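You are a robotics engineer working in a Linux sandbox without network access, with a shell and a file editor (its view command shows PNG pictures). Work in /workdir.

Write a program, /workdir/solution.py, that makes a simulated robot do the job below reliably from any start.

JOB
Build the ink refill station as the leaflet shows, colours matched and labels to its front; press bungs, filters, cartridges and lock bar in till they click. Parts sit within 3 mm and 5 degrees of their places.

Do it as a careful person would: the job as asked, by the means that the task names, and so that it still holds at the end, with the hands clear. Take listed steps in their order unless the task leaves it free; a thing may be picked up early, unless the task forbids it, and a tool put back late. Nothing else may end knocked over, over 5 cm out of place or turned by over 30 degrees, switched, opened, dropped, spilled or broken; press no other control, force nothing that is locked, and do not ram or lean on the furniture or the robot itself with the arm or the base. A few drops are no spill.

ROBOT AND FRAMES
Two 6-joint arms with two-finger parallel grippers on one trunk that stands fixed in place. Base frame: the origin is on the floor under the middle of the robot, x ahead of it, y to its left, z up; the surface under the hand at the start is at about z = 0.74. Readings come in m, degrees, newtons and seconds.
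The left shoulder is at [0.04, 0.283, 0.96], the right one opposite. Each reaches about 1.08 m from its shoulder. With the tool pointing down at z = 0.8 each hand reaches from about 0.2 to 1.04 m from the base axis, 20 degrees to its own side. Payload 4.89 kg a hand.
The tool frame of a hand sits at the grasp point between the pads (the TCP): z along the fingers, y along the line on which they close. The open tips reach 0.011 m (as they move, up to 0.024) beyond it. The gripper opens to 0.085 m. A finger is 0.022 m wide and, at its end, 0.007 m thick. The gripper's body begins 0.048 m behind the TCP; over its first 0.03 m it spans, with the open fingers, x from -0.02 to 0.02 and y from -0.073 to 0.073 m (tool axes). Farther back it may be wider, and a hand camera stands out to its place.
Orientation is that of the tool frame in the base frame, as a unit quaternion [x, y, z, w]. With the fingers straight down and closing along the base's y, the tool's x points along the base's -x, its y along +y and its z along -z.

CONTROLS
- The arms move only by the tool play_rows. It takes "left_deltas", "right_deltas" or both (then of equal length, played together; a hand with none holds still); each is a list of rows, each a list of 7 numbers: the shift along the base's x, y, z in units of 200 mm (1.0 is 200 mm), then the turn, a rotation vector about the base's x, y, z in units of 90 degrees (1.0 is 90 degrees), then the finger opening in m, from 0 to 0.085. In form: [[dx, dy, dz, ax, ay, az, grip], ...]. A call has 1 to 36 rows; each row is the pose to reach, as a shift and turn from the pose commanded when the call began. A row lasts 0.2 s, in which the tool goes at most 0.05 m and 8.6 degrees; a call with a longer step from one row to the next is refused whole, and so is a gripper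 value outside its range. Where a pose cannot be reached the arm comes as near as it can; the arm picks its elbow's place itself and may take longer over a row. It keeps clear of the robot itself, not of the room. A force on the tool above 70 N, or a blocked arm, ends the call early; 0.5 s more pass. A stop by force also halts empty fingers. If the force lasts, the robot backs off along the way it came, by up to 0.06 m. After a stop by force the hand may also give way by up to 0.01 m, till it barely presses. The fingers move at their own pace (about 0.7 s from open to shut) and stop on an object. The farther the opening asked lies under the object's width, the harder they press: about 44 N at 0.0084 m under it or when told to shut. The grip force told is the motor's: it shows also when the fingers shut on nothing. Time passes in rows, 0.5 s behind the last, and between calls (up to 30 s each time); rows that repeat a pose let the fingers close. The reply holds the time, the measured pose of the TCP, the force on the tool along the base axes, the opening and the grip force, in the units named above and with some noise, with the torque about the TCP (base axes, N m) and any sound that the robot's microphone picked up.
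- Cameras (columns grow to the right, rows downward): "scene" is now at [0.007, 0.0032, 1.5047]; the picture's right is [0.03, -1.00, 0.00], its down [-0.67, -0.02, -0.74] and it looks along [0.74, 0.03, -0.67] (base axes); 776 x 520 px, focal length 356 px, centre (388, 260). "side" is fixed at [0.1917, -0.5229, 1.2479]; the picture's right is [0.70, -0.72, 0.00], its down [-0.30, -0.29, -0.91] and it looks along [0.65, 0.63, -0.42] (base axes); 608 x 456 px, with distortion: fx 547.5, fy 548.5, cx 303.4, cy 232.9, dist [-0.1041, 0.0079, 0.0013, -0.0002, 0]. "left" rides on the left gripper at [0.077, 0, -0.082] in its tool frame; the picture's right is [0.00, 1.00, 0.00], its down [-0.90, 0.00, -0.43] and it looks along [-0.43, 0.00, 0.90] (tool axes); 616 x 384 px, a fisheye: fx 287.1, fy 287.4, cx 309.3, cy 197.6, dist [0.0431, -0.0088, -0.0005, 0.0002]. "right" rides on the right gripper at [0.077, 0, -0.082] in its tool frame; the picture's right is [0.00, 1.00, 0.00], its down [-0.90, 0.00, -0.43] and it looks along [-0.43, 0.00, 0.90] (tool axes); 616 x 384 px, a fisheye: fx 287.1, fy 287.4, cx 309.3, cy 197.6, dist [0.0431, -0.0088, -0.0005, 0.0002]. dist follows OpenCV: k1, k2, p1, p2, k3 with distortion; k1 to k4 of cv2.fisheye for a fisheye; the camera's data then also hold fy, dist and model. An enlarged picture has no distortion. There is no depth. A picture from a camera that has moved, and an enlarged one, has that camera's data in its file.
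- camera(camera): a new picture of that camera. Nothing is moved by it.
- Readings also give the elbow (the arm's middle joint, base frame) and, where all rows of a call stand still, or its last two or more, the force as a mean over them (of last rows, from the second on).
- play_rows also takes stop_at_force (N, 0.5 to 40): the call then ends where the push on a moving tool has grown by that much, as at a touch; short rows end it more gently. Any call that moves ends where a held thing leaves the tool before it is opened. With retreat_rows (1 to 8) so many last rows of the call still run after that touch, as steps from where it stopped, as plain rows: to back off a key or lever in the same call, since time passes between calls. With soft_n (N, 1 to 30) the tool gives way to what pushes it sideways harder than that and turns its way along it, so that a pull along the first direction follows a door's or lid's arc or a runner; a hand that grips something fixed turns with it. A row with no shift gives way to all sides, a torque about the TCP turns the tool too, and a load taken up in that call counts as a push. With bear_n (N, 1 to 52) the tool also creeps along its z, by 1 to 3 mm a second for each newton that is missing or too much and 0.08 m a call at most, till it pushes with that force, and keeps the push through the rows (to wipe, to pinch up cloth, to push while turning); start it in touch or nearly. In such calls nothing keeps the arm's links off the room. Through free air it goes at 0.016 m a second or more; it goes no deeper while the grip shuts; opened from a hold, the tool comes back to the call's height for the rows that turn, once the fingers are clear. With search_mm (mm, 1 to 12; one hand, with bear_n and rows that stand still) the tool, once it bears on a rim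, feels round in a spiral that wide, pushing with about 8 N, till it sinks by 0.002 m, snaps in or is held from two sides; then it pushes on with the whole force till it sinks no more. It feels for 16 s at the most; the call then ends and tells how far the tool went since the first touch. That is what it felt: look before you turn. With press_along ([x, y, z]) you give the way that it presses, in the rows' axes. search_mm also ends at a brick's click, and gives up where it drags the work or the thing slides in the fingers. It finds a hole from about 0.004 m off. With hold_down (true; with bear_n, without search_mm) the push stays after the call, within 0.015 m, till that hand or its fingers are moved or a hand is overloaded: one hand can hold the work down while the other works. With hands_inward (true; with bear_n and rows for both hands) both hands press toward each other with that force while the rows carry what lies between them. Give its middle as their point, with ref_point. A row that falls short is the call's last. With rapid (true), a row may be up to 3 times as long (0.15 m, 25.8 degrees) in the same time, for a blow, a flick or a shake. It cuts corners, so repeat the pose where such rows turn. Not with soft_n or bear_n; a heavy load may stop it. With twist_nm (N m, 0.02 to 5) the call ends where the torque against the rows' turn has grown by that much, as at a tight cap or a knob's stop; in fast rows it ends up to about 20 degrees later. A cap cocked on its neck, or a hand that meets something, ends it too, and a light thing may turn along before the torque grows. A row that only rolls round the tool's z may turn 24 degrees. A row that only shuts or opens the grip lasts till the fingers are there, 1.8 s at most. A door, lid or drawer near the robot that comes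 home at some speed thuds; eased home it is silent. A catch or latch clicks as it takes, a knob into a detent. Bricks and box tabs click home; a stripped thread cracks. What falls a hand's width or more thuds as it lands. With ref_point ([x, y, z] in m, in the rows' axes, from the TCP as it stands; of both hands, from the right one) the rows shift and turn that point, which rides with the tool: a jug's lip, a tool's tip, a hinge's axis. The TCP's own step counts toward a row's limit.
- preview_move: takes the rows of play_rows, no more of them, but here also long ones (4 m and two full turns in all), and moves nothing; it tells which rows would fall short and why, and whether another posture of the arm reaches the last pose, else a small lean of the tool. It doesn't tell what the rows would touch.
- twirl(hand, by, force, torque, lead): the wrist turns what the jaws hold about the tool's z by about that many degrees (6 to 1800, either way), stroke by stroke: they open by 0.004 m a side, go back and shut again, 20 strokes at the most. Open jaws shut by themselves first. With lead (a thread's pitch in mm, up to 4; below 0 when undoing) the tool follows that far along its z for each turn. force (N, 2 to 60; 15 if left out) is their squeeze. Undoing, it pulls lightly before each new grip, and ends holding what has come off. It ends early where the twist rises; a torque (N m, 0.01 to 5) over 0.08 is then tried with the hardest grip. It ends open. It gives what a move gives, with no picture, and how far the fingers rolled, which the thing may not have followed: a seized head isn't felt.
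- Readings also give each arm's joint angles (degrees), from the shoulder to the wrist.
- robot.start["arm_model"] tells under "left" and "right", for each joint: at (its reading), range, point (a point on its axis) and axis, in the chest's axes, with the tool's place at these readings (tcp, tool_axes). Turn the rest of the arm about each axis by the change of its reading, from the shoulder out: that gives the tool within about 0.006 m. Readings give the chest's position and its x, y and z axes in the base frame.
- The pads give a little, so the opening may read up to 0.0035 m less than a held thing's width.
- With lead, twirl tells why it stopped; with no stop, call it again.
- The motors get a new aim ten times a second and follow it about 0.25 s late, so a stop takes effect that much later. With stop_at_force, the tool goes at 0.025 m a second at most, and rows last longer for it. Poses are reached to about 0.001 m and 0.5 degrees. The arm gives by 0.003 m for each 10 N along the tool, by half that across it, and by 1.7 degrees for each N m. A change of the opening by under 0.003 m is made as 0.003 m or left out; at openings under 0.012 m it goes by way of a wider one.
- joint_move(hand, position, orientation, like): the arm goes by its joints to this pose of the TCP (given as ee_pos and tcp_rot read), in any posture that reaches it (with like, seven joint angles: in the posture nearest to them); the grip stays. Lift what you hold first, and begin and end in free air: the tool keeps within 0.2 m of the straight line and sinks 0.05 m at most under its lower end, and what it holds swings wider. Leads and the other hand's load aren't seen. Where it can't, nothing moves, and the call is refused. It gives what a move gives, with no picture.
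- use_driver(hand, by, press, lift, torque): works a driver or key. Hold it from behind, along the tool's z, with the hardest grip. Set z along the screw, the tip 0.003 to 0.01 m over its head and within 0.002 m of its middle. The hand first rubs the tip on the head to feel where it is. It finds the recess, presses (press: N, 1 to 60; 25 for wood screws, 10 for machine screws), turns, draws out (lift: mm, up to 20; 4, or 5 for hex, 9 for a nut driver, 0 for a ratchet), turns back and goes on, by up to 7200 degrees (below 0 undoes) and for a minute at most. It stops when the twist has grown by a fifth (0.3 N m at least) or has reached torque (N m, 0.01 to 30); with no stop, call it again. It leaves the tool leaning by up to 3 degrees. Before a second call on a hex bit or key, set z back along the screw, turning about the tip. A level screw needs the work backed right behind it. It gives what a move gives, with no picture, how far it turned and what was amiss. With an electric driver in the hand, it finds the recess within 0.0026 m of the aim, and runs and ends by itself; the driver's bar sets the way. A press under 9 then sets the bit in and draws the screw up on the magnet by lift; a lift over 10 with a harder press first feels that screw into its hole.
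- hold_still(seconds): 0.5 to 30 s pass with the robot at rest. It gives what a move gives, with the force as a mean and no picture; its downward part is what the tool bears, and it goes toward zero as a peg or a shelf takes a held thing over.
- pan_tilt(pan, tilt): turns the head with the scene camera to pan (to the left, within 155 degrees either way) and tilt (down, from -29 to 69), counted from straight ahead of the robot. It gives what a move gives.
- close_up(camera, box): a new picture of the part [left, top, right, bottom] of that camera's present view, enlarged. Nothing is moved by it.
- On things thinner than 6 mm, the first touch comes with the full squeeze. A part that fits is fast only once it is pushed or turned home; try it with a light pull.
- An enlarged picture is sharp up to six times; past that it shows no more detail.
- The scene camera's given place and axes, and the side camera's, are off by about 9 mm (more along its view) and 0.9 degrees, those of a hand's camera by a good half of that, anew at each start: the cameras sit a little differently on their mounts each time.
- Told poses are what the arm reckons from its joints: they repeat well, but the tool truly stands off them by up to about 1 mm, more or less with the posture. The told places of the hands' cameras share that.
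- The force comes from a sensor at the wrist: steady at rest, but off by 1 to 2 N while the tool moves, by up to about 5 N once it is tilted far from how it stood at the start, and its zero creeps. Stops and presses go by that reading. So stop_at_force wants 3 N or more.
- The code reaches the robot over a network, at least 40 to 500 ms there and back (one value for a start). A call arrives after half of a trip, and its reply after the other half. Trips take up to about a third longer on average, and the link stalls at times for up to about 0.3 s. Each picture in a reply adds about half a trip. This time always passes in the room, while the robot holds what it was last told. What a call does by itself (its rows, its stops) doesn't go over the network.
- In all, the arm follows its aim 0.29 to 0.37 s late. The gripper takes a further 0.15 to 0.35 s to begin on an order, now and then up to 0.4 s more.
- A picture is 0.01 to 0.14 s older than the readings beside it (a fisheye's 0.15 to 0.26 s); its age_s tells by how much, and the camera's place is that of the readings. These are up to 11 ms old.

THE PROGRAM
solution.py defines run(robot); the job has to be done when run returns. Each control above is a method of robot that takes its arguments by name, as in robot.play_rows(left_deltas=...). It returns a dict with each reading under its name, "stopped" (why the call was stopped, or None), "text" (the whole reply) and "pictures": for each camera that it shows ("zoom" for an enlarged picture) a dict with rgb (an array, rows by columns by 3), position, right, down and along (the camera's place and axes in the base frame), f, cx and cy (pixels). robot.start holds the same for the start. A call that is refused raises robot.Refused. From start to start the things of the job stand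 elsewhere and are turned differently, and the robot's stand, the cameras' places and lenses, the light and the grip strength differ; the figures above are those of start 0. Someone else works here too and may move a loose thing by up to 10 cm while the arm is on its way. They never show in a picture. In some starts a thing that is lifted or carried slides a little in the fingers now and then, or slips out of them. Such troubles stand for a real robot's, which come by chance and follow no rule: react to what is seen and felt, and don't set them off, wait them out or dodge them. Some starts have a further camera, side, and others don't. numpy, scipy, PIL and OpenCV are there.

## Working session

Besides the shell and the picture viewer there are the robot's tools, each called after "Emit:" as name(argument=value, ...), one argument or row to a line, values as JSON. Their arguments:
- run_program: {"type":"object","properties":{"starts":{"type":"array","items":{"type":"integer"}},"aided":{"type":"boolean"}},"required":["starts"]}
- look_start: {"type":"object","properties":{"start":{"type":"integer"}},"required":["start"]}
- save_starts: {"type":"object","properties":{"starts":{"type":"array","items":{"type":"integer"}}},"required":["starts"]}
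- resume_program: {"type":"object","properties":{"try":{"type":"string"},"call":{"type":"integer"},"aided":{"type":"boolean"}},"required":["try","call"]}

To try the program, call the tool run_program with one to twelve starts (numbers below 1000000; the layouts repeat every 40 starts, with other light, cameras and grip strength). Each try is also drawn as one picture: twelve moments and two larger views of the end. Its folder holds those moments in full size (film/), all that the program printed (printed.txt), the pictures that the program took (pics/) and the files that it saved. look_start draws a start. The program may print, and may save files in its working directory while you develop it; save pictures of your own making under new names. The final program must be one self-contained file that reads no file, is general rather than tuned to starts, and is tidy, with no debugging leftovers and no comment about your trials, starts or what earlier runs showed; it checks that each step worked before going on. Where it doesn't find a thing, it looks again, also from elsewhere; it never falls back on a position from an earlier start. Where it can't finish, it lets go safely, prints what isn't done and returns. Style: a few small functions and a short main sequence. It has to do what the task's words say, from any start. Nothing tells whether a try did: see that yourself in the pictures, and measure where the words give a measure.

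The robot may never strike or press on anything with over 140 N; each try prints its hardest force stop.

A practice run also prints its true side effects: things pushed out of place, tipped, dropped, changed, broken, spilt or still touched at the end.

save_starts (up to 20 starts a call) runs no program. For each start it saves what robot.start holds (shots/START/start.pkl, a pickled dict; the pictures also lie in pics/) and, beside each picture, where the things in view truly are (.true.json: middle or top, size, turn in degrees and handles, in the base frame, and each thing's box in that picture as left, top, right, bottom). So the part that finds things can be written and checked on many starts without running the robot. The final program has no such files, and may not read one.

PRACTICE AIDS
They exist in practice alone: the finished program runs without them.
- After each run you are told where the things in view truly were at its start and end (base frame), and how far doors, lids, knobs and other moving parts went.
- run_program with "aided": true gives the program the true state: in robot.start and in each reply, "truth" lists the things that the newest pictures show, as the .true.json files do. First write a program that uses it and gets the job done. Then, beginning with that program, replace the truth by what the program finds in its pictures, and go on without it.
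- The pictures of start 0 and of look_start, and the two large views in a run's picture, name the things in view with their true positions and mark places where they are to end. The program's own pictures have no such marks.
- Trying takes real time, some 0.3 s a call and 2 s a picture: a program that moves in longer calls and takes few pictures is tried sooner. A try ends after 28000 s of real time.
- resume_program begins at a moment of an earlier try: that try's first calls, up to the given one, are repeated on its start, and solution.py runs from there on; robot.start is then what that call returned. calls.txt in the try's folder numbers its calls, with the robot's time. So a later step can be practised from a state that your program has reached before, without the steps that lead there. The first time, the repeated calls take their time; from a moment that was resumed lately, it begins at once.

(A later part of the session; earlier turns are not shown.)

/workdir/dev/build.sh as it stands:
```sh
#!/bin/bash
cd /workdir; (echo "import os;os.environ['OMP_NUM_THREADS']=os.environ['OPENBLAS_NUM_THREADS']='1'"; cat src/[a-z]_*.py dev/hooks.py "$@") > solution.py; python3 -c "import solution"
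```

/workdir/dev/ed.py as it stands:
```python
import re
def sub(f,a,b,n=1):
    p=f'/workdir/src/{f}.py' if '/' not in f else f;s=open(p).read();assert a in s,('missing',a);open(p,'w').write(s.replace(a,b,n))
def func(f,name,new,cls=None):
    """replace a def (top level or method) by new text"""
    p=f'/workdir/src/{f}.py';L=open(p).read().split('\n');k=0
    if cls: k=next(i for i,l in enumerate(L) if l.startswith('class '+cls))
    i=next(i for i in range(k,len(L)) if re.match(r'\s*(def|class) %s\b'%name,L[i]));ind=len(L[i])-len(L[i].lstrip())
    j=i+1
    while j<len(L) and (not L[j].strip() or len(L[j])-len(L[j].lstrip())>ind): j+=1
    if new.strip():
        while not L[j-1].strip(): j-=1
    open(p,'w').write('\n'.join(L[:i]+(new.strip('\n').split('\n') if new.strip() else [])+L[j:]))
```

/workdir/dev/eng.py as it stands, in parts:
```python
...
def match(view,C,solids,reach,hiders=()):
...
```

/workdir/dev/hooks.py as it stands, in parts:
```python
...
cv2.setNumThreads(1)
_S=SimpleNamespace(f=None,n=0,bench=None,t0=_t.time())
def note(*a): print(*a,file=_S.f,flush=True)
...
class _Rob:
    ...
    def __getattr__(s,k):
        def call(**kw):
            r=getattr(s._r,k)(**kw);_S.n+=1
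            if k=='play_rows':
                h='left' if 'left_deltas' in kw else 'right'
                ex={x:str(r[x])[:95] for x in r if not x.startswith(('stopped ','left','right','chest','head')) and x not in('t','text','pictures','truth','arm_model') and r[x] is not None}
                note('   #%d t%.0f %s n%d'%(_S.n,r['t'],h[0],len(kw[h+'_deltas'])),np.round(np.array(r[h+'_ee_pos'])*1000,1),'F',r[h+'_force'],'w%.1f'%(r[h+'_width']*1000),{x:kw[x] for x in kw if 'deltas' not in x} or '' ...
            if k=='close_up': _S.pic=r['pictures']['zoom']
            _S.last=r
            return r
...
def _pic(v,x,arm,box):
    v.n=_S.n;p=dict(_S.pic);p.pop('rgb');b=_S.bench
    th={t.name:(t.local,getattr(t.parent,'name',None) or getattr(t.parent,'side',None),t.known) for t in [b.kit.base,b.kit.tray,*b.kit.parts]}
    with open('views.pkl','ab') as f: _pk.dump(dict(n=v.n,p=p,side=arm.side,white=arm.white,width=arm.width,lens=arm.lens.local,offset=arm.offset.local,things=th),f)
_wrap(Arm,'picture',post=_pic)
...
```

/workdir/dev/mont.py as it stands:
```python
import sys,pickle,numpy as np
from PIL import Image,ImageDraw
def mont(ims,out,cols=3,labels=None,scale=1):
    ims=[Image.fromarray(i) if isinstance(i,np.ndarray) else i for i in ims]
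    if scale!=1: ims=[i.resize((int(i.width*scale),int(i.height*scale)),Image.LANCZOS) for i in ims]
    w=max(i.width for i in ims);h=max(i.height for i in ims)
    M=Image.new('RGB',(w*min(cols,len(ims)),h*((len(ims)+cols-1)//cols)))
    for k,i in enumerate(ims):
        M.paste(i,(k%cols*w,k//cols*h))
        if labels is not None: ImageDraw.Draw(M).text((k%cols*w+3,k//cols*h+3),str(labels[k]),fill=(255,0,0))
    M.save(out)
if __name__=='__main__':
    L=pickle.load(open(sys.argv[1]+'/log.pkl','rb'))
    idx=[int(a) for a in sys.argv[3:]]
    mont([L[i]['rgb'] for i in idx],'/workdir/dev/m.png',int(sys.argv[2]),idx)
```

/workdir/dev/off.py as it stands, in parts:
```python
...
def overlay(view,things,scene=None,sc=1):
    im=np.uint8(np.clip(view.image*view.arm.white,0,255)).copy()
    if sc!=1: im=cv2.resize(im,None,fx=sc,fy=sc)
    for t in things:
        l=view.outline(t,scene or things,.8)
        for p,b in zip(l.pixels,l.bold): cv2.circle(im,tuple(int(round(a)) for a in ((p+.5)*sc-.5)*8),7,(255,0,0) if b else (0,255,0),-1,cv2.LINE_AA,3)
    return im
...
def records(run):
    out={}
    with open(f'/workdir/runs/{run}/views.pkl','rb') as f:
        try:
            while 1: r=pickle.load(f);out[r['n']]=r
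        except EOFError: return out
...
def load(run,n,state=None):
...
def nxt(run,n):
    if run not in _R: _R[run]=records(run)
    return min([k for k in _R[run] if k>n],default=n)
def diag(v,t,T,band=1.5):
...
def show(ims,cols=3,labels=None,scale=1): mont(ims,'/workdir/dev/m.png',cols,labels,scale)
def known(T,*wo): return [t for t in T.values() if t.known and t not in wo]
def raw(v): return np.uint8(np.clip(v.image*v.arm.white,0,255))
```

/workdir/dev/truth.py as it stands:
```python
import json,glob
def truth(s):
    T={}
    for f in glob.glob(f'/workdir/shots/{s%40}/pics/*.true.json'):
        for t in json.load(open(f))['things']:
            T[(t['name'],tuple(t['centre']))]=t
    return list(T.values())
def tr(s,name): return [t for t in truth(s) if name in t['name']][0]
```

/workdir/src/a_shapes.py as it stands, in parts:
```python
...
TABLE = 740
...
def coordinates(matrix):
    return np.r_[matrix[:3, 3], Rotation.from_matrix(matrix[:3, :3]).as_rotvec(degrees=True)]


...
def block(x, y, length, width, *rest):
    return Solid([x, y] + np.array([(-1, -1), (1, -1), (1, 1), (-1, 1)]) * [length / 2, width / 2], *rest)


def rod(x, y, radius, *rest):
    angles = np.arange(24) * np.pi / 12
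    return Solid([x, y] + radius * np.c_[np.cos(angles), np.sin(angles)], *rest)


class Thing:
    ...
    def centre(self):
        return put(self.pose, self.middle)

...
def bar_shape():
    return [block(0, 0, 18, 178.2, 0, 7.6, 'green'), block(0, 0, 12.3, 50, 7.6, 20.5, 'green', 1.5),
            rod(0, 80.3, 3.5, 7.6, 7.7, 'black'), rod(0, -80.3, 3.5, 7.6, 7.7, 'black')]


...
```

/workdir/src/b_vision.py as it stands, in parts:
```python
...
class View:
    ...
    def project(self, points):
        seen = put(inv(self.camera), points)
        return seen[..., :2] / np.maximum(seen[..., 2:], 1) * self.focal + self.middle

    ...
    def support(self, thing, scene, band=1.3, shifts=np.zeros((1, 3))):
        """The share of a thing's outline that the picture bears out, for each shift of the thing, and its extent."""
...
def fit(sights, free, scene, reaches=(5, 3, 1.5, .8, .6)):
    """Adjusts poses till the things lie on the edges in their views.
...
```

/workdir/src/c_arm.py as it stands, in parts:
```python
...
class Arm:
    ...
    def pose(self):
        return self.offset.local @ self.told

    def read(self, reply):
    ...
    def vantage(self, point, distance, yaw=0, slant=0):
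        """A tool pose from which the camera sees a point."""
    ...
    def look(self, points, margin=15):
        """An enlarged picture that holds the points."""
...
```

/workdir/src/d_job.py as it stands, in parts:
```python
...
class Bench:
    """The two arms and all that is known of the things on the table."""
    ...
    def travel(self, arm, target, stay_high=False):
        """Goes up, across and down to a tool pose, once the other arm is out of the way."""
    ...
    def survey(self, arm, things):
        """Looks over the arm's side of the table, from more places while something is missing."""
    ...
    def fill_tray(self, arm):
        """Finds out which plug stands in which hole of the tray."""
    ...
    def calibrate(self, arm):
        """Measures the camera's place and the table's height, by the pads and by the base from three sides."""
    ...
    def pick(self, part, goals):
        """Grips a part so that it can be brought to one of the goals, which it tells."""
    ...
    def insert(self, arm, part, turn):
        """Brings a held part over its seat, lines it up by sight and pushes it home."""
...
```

View /workdir/dev/m.png

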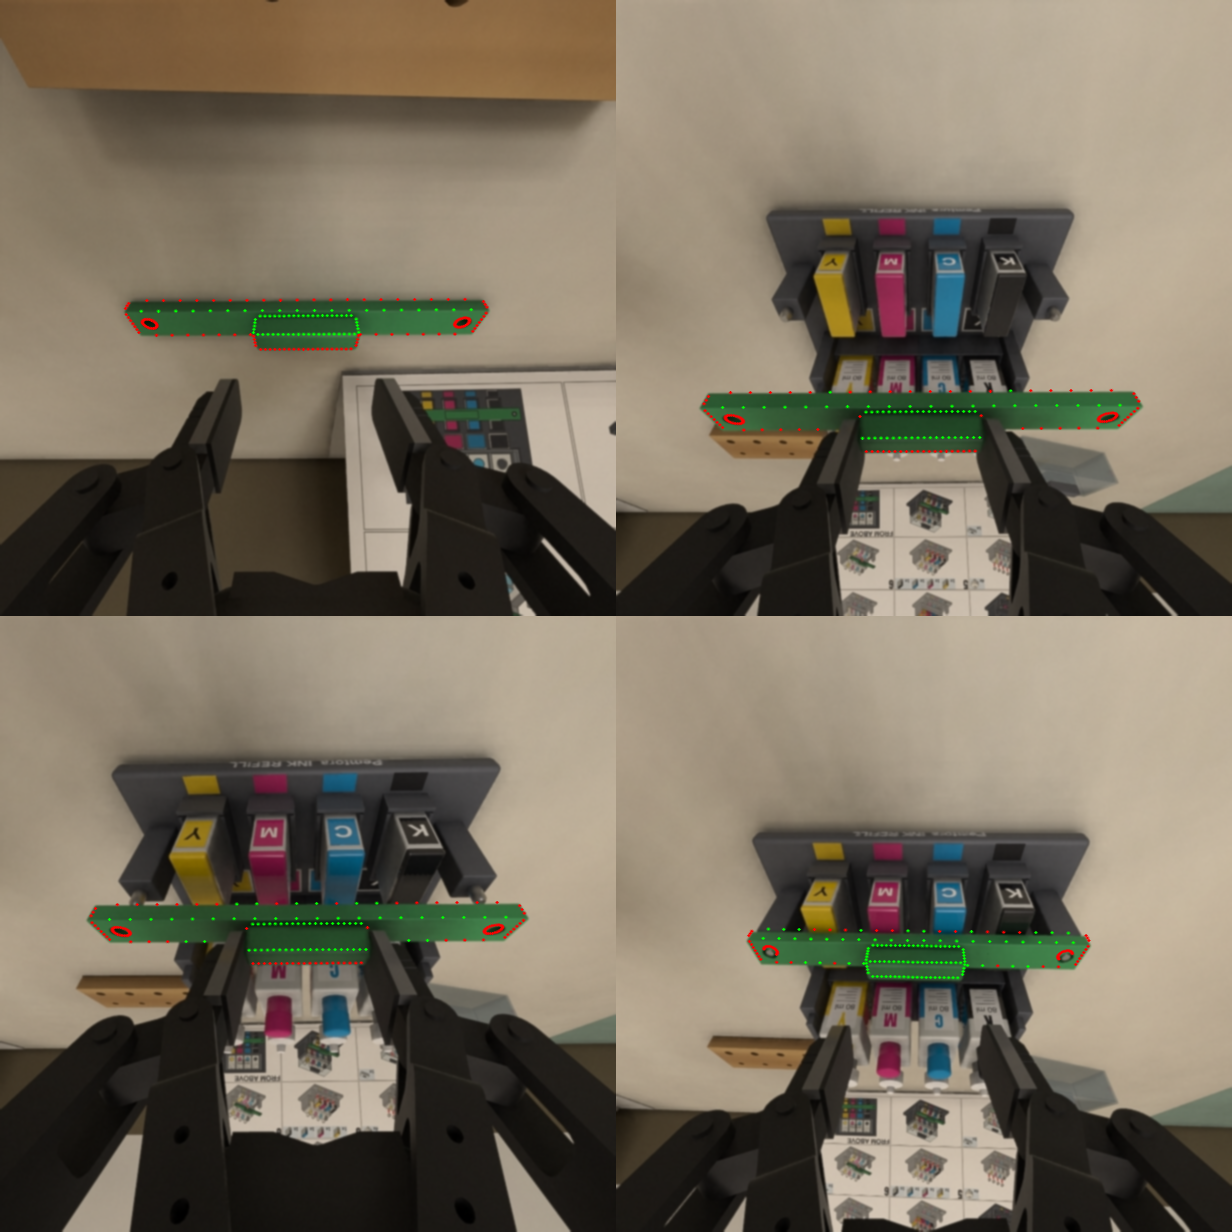

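```bash
cd /workdir && cat > dev/t1.py <<'E'
exec(open('/workdir/dev/off.py').read())
ims=[]
for s,c in (100,227),(104,169),(105,278):
    r=f'010_start{s}';n=c
    for k in range(2):
        n=nxt(r,n);v,T=load(r,n);ims.append(raw(v));print(n,v.size,v.focal)
show(ims[::2]+ims[1::2],3,scale=.8)
E
python3 dev/t1.py
```

```text
229 [616 616] 477.0
231 [616 616] 384.7
171 [616 616] 507.3
173 [616 616] 404.4
280 [616 616] 488.2
282 [616 616] 393.9
```

View /workdir/dev/m.png

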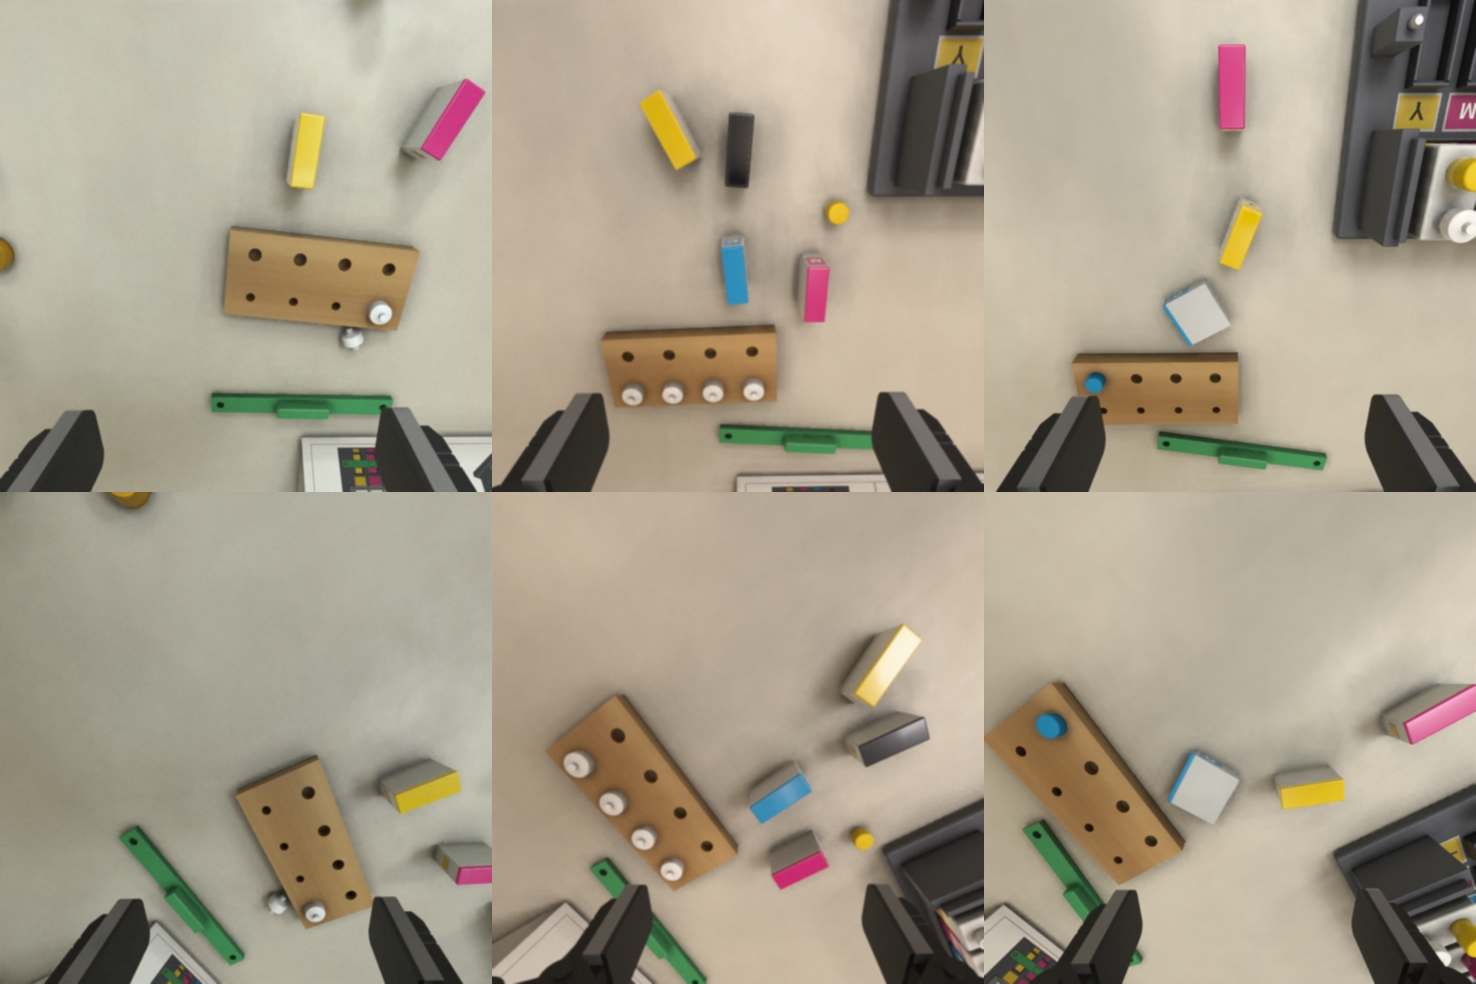

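```bash
cd /workdir && cat > dev/t2.py <<'E'
exec(open('/workdir/dev/off.py').read())
import re,collections
R=collections.defaultdict(list)
for s in range(100,112):
    r=f'010_start{s}';L=open(f'runs/{r}/log.txt').read().split('\n');last=None
    for l in L:
        m=re.match(r'  refit #(\d+)',l)
        if m: last=int(m[1])
        m=re.match(r'  push (.*) short (\S+)',l)
        if m:
            v,T=load(r,last);p=T[m[1]];sc=known(T);b=p.pose;s0=v.support(p,sc,.7)[0][0]
            fit([(v,p)],[(p,(1,0,4,0,3,0))],sc);s1=v.support(p,sc,.7)[0][0]
            d=coordinates(inv(b)@p.pose);k=[x for x in('filter','tank','bung','cartridge','bar','hood') if x in m[1]][0]
            R[k].append((float(m[2]),-d[2],np.hypot(*d[:2]),norm(d[3:]),s0,s1-s0))
            if abs(float(m[2]))>1.3: print(s,last,m[1],np.array(R[k][-1]))
for k,a in R.items():
    a=np.array(a);a=a[abs(a[:,0])<=1.3];print(k,len(a),'mean',a.mean(0),'sd',a.std(0),'max',abs(a).max(0))
for s in 108,109:
    r=f'010_start{s}';o=[]
    for n in records(r):
        v,T=load(r,n)
        if T['hood'].known:
            sh,ex=v.support(T['hood'],known(T),2.5)
            if ex>30:o.append('%d:%.2f'%(n,sh[0]))
    print(s,*o)
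E
python3 dev/t2.py; python3 -c "
import pickle;s=pickle.load(open('shots/0/start.pkl','rb'));m=s['arm_model']['left'];print([ (j['at'],j['range']) for j in (m['joints'] if 'joints' in m else m)])"
```

```text
101 128 yellow tank [3.6  3.33 0.91 0.82 0.05 0.42]
101 285 magenta cartridge [2.6  2.03 0.26 0.1  0.55 0.4 ]
103 328 lock bar [ 3.6  -1.    0.83  0.58  0.37  0.1 ]
104 71 black tank [2.5  3.91 3.09 4.03 0.24 0.24]
104 86 cyan tank [2.9  2.68 0.97 1.15 0.06 0.55]
104 115 yellow tank [ 3.3  -0.27  1.65  1.25  0.45  0.01]
107 166 cyan bung [1.8  0.76 0.11 0.13 0.57 0.15]
107 282 yellow cartridge [1.5  1.46 0.54 0.18 0.06 0.59]
108 101 cyan tank [2.6  2.18 0.34 0.31 0.05 0.57]
108 260 black cartridge [4.3  4.53 1.08 1.19 0.26 0.68]
109 168 magenta bung [1.9  1.7  0.02 0.14 0.06 0.53]
tank 41 mean [ 0.   -0.03  0.93  0.84  0.43  0.07] sd [0.2  0.77 0.84 1.09 0.13 0.12] max [0.5  2.78 4.03 5.19 0.75 0.4 ]
bung 42 mean [-0.01 -1.    0.06  0.09  0.46  0.17] sd [0.33 0.59 0.05 0.06 0.21 0.28] max [1.   2.33 0.2  0.29 0.77 0.82]
filter 45 mean [ 0.44 -0.99  0.34  1.05  0.61  0.02] sd [0.29 0.61 0.2  0.55 0.12 0.1 ] max [1.1  1.71 0.77 2.55 0.76 0.49]
cartridge 44 mean [-0.38 -0.78  0.31  0.2   0.86  0.02] sd [0.19 0.7  0.24 0.19 0.1  0.07] max [0.8  2.8  1.12 0.82 0.97 0.38]
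bar 11 mean [ 0.13 -0.41  0.44  0.81  0.42  0.  ] sd [0.21 0.21 0.3  0.69 0.03 0.04] max [0.6  0.7  1.19 2.32 0.48 0.08]
hood 12 mean [-0.06 -0.3   0.44  0.39  0.92 -0.  ] sd [0.16 0.18 0.22 0.14 0.03 0.01] max [0.3  0.58 0.94 0.6  0.97 0.04]
108 54:0.97 56:0.99 69:1.00 244:1.00 327:0.12 329:0.12 331:0.98 333:0.97 338:0.98 340:0.95 345:0.94
109 54:0.97 58:0.99 82:1.00 96:1.00 98:1.00 100:1.00 222:1.00 295:1.00 302:1.00 305:0.04 307:0.04 309:0.97 311:0.97 316:0.97 318:0.95 323:0.95Traceback (most recent call last):
  File "<string>", line 2, in <module>
    import pickle;s=pickle.load(open('shots/0/start.pkl','rb'));m=s['arm_model']['left'];print([ (j['at'],j['range']) for j in (m['joints'] if 'joints' in m else m)])
                                                                                                  ~^^^^^^
TypeError: string indices must be integers, not 'str'
```

```bash
cd /workdir && for s in $(seq 100 111); do grep "refit .* lock bar" runs/010_start$s/log.txt | tail -2 | cut -c1-80| tr '\n' ' '; echo; done; cat > dev/t1.py <<'E'
exec(open('/workdir/dev/off.py').read())
ims=[]
for s,n in (103,333),(100,321),(101,319):
    v,T=load(f'010_start{s}',n);p=T['lock bar'];c=v.project(p.centre).astype(int)
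    ims.append(raw(v)[c[1]-50:c[1]+40,c[0]-190:c[0]+190])
show(ims,1,scale=3)
import pickle;s=pickle.load(open('shots/0/start.pkl','rb'));m=s['arm_model']['left'];print(m['at'],m['range'])
E
python3 dev/t1.py
```

```text
  refit #316 lock bar False 0.50/111 d [-0.5 0.0 0.2 0.1 0.1 -0.3] now [9.4 0.0    refit #321 lock bar False 0.49/92 d [0.2 0.1 0.0 0.0 0.0 -0.4] now [-44.1 0.0  
  refit #314 lock bar True 0.53/119 d [-0.7 -0.9 0.6 0.4 0.9 0.8] now [6.3 -0.9    refit #319 lock bar True 0.51/91 d [0.4 0.0 0.0 0.0 0.0 0.1] now [-43.7 0.0 56 
  refit #324 lock bar True 0.51/118 d [-0.5 -0.8 0.6 0.3 0.2 0.8] now [4.1 -0.8    refit #329 lock bar True 0.62/74 d [0.4 -0.0 0.0 0.0 0.0 0.3] now [-43.7 -0.0  
  refit #328 lock bar True 0.54/119 d [-0.8 0.9 1.0 -0.4 0.7 -0.9] now [10.1 0.9   refit #333 lock bar False 0.45/72 d [1.8 1.1 0.0 0.0 0.0 -0.0] now [-44.1 0.0  
  refit #296 lock bar False 0.49/112 d [-1.2 -0.0 0.5 0.1 0.7 -0.2] now [9.9 -0.   refit #301 lock bar False 0.47/84 d [0.8 0.8 0.0 0.0 0.0 -0.3] now [-44.1 0.0  
  refit #324 lock bar False 0.50/119 d [-0.4 -0.5 0.2 0.5 0.6 0.7] now [9.9 -0.0   refit #329 lock bar True 0.54/76 d [0.7 -0.0 0.0 0.0 0.0 0.0] now [-43.4 -0.0  
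  refit #319 lock bar False 0.46/109 d [-0.2 -0.1 0.2 -0.1 0.8 0.0] now [3.7 0.0   refit #324 lock bar True 0.51/76 d [0.4 0.2 0.0 0.0 0.0 -0.3] now [-43.7 0.2 5 
  refit #296 lock bar False 0.49/119 d [-0.2 0.7 0.6 -0.5 0.7 -0.5] now [8.6 0.0   refit #301 lock bar True 0.60/77 d [0.5 0.0 0.0 0.0 0.0 0.1] now [-43.6 0.0 56 
  refit #319 lock bar False 0.45/109 d [-0.4 -0.1 0.2 0.2 0.8 -0.0] now [-0.4 0.   refit #324 lock bar True 0.59/78 d [0.3 0.1 0.0 0.0 0.0 -0.2] now [-43.8 0.1 5 
  refit #297 lock bar False 0.48/106 d [-0.3 -0.2 0.5 0.3 0.9 0.3] now [8.5 0.0    refit #302 lock bar True 0.64/74 d [0.4 0.0 0.0 0.0 0.0 0.3] now [-43.7 0.0 56 
  refit #314 lock bar False 0.43/110 d [-0.6 -0.1 0.5 0.4 1.6 0.2] now [3.3 0.0    refit #319 lock bar False 0.49/77 d [0.4 0.2 0.0 0.0 0.0 -0.2] now [-44.1 0.0  
  refit #321 lock bar False 0.45/110 d [-0.6 -0.3 0.4 -0.1 1.2 -0.1] now [3.5 0.   refit #326 lock bar True 0.50/76 d [0.1 0.0 0.0 0.0 0.0 -0.4] now [-44.0 0.0 5 
[8.45, -0.45, 0.0, 101.21, 100.81, 90.0, 8.36] [[-170.0, 170.0], [-95.0, 112.0], [0.0, 0.0], [2.0, 164.0], [-66.0, 273.0], [-170.0, 170.0], [-175.0, 175.0]]
```

View /workdir/dev/m.png

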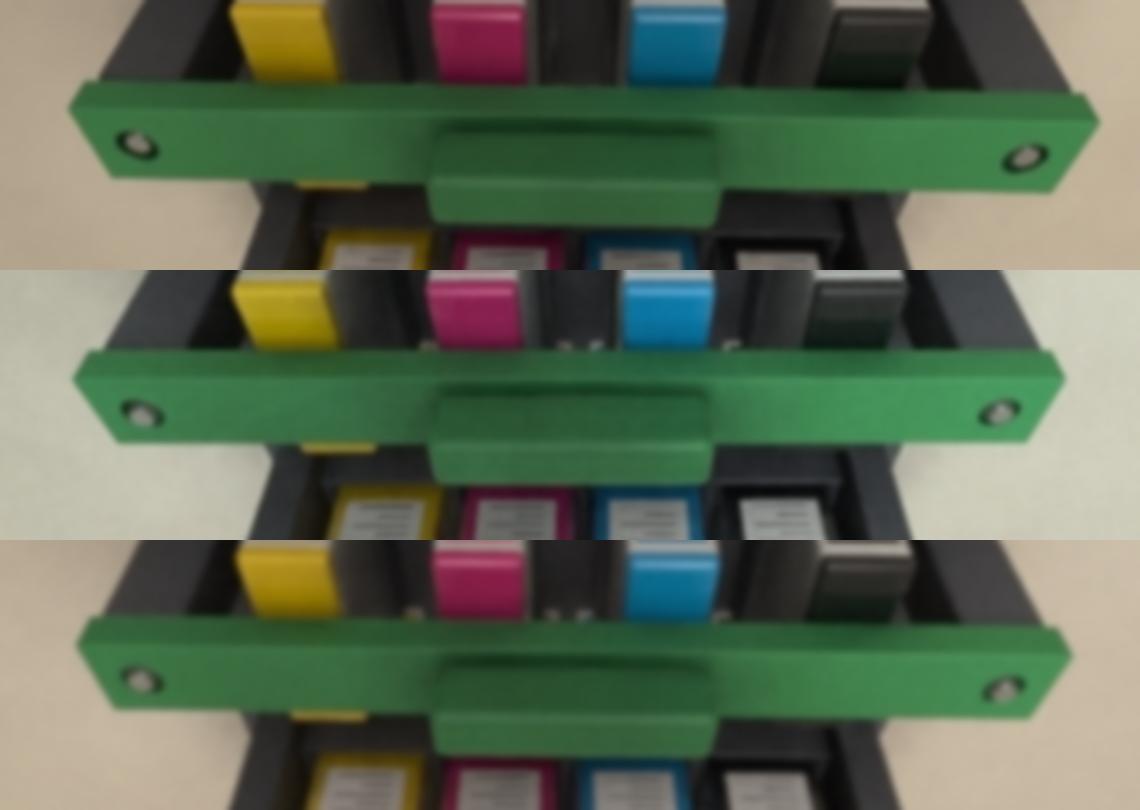

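```bash
cd /workdir && cat > dev/t1.py <<'E'
exec(open('/workdir/dev/off.py').read())
ims=[]
v,T=load('010_start101',126,128);ims.append(overlay(v,[T['base']],known(T)))
v,T=load('010_start101',133);ims.append(overlay(v,[T['base']],known(T)));ims.append(diag(v,T['yellow tank'],T))
v,T=load('010_start101',128);T['yellow tank'].local=pose(z=3.4)@T['yellow tank'].local;ims.append(diag(v,T['yellow tank'],T))
show(ims,2,scale=1.1)
E
python3 dev/t1.py
```

```text
(no output)
```

View /workdir/dev/m.png

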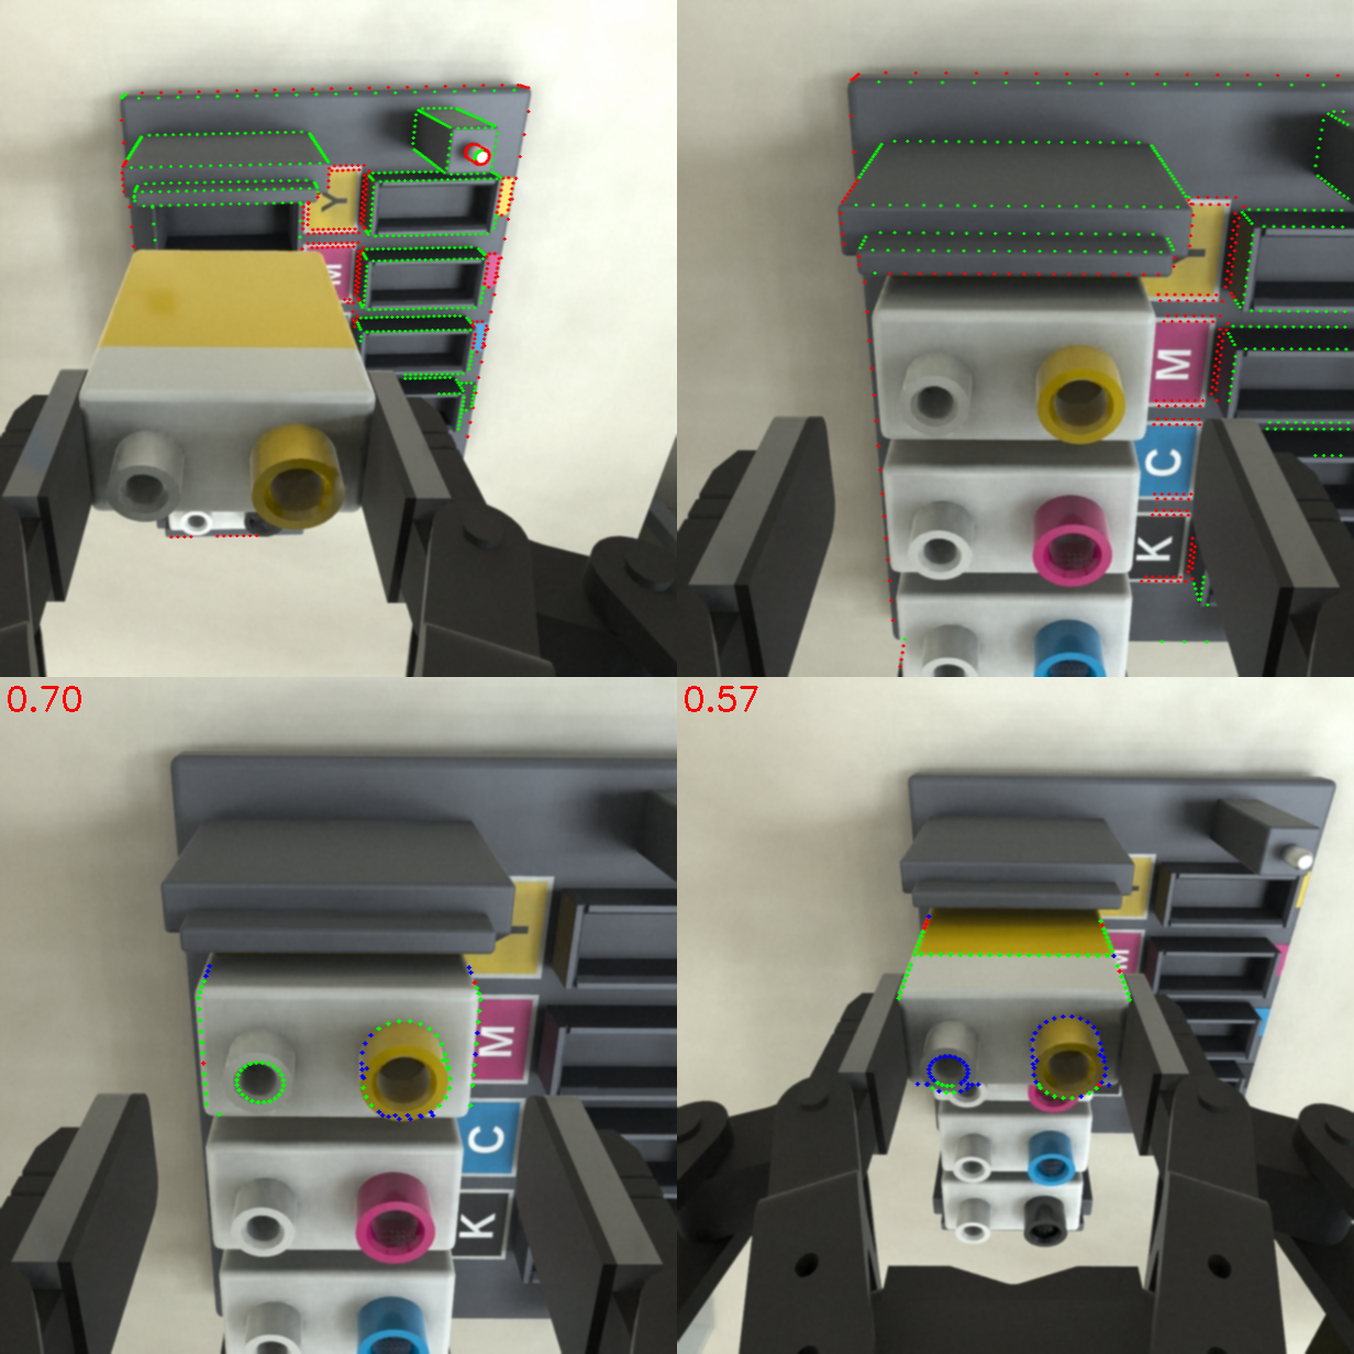

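```bash
cd /workdir && python3 -c "
import json,glob;f=glob.glob('shots/0/pics/*right.true.json')[0];print(str(json.load(open(f)))[:500])"
python3 - <<'E'
import sys;sys.path.insert(0,'dev')
from ed import *
sub('/workdir/dev/hooks.py',"""        def call(**kw):
""","""        def call(**kw):
            if k=='play_rows' and _S.drop is not None and len(kw)==1:
                key=next(iter(kw));rows=kw[key];a=_S.bench.arms[key[0]=='r']
                if a.held and len(rows)>7:
                    j=min(_S.drop,len(rows)-1);_S.drop=None;note('DROP',a.held.name,j)
                    rows=[r[:6]+[r[6] if i<j else min(.085,a.width/1000+.004)] for i,r in enumerate(rows[:j+5])]
                    s._r.play_rows(**{key:rows});_S.n+=1;kw={key:[[0]*7]*2}
""")
sub('/workdir/dev/hooks.py',"bench=None,","bench=None,drop=None,")
sub('/workdir/dev/hooks.py',"things=th),f)","things=th,truth=_S.last.get('truth')),f)")
sub('a_shapes',""", block(0, 0, 12.3, 50, 7.6, 20.5, 'green', 1.5),
            rod(0, 80.3, 3.5, 7.6, 7.7, 'black'), rod(0, -80.3, 3.5, 7.6, 7.7, 'black')]""",", block(0, 0, 12.3, 50, 7.6, 20.5, 'green', 1.5)]")
E
cat > dev/exp3.py <<'E'

def _run(robot):
    b=Bench(robot);(left,right),K=b.arms,b.kit
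    rng=np.random.default_rng(int(robot.start['pictures']['right']['rgb'].sum()))
    b.calibrate(right);b.survey(right,[K.tray,K.bar,*K.cartridges[::-1]]);b.fill_tray(right)
    seen=[]
    for part in K.bungs+K.filters+K.cartridges[:3]:
      try:
        c=part.centre;others=[x.centre for x in K.filters if x.known and x is not part]+seen
        b.arms=(right,right)
        arm,goal=b.pick(part,[pose(700,rng.uniform(0,110),800)])
        _S.drop=int(rng.integers(0,6))
        try: b.travel(arm,goal@inv(part.local),stay_high=True)
        except Setback: pass
        arm.grip=85;mid=np.r_[(part.centre[:2]+c[:2])/2,TABLE]
        b.travel(arm,arm.vantage(mid,360),True);v=arm.look(mid[None],190)
        tr=_S.last['truth'];tr=tr if isinstance(tr,list) else tr.get('things',tr)
        w=part.name.split();key=('air','filter') if w[0]=='filter' else w
        P=[np.array(t['middle'])*1000 for t in tr if all(k in t['name'] for k in key)]
        P=[p for p in P if w[0]!='filter' or all(norm(p-o)>6 for o in others)]
        if not P: note('CASE',v.n,'none',part.name);continue
        if w[0]=='filter': seen.append(P[0])
        note('CASE',v.n,','.join('%.0f'%x for x in P[0]),part.name)
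        for yaw in -100,0,100:
            b.travel(arm,arm.vantage(P[0],170,yaw,10),True);arm.look(P[0][None],part.radius+25)
      except Exception: note(_tb.format_exc())
E
dev/build.sh dev/exp3.py
```

```text
{'time_s': 0.0, 'things': [{'name': 'refill station base', 'centre': [0.954, 0.051, 0.779], 'size': [0.19, 0.164, 0.078], 'yaw': -97.0, 'tilt': 0, 'foot_top_z': [0.74, 0.818], 'box': [449, 238, 558, 340]}, {'name': 'black ink tank', 'centre': [0.747, 0.252, 0.779], 'size': [0.028, 0.052, 0.079], 'yaw': -74.0, 'tilt': 0, 'foot_top_z': [0.74, 0.819], 'box': [593, 166, 634, 213]}, {'name': 'cyan ink tank', 'centre': [0.862, 0.217, 0.779], 'size': [0.028, 0.052, 0.079], 'yaw': -121.0, 'tilt': 0, 'fo
```

```bash
cd /workdir && sed -i "s/t\['middle'\]/t['centre']/" dev/exp3.py && dev/build.sh dev/exp3.py
```

```text
(no output)
```

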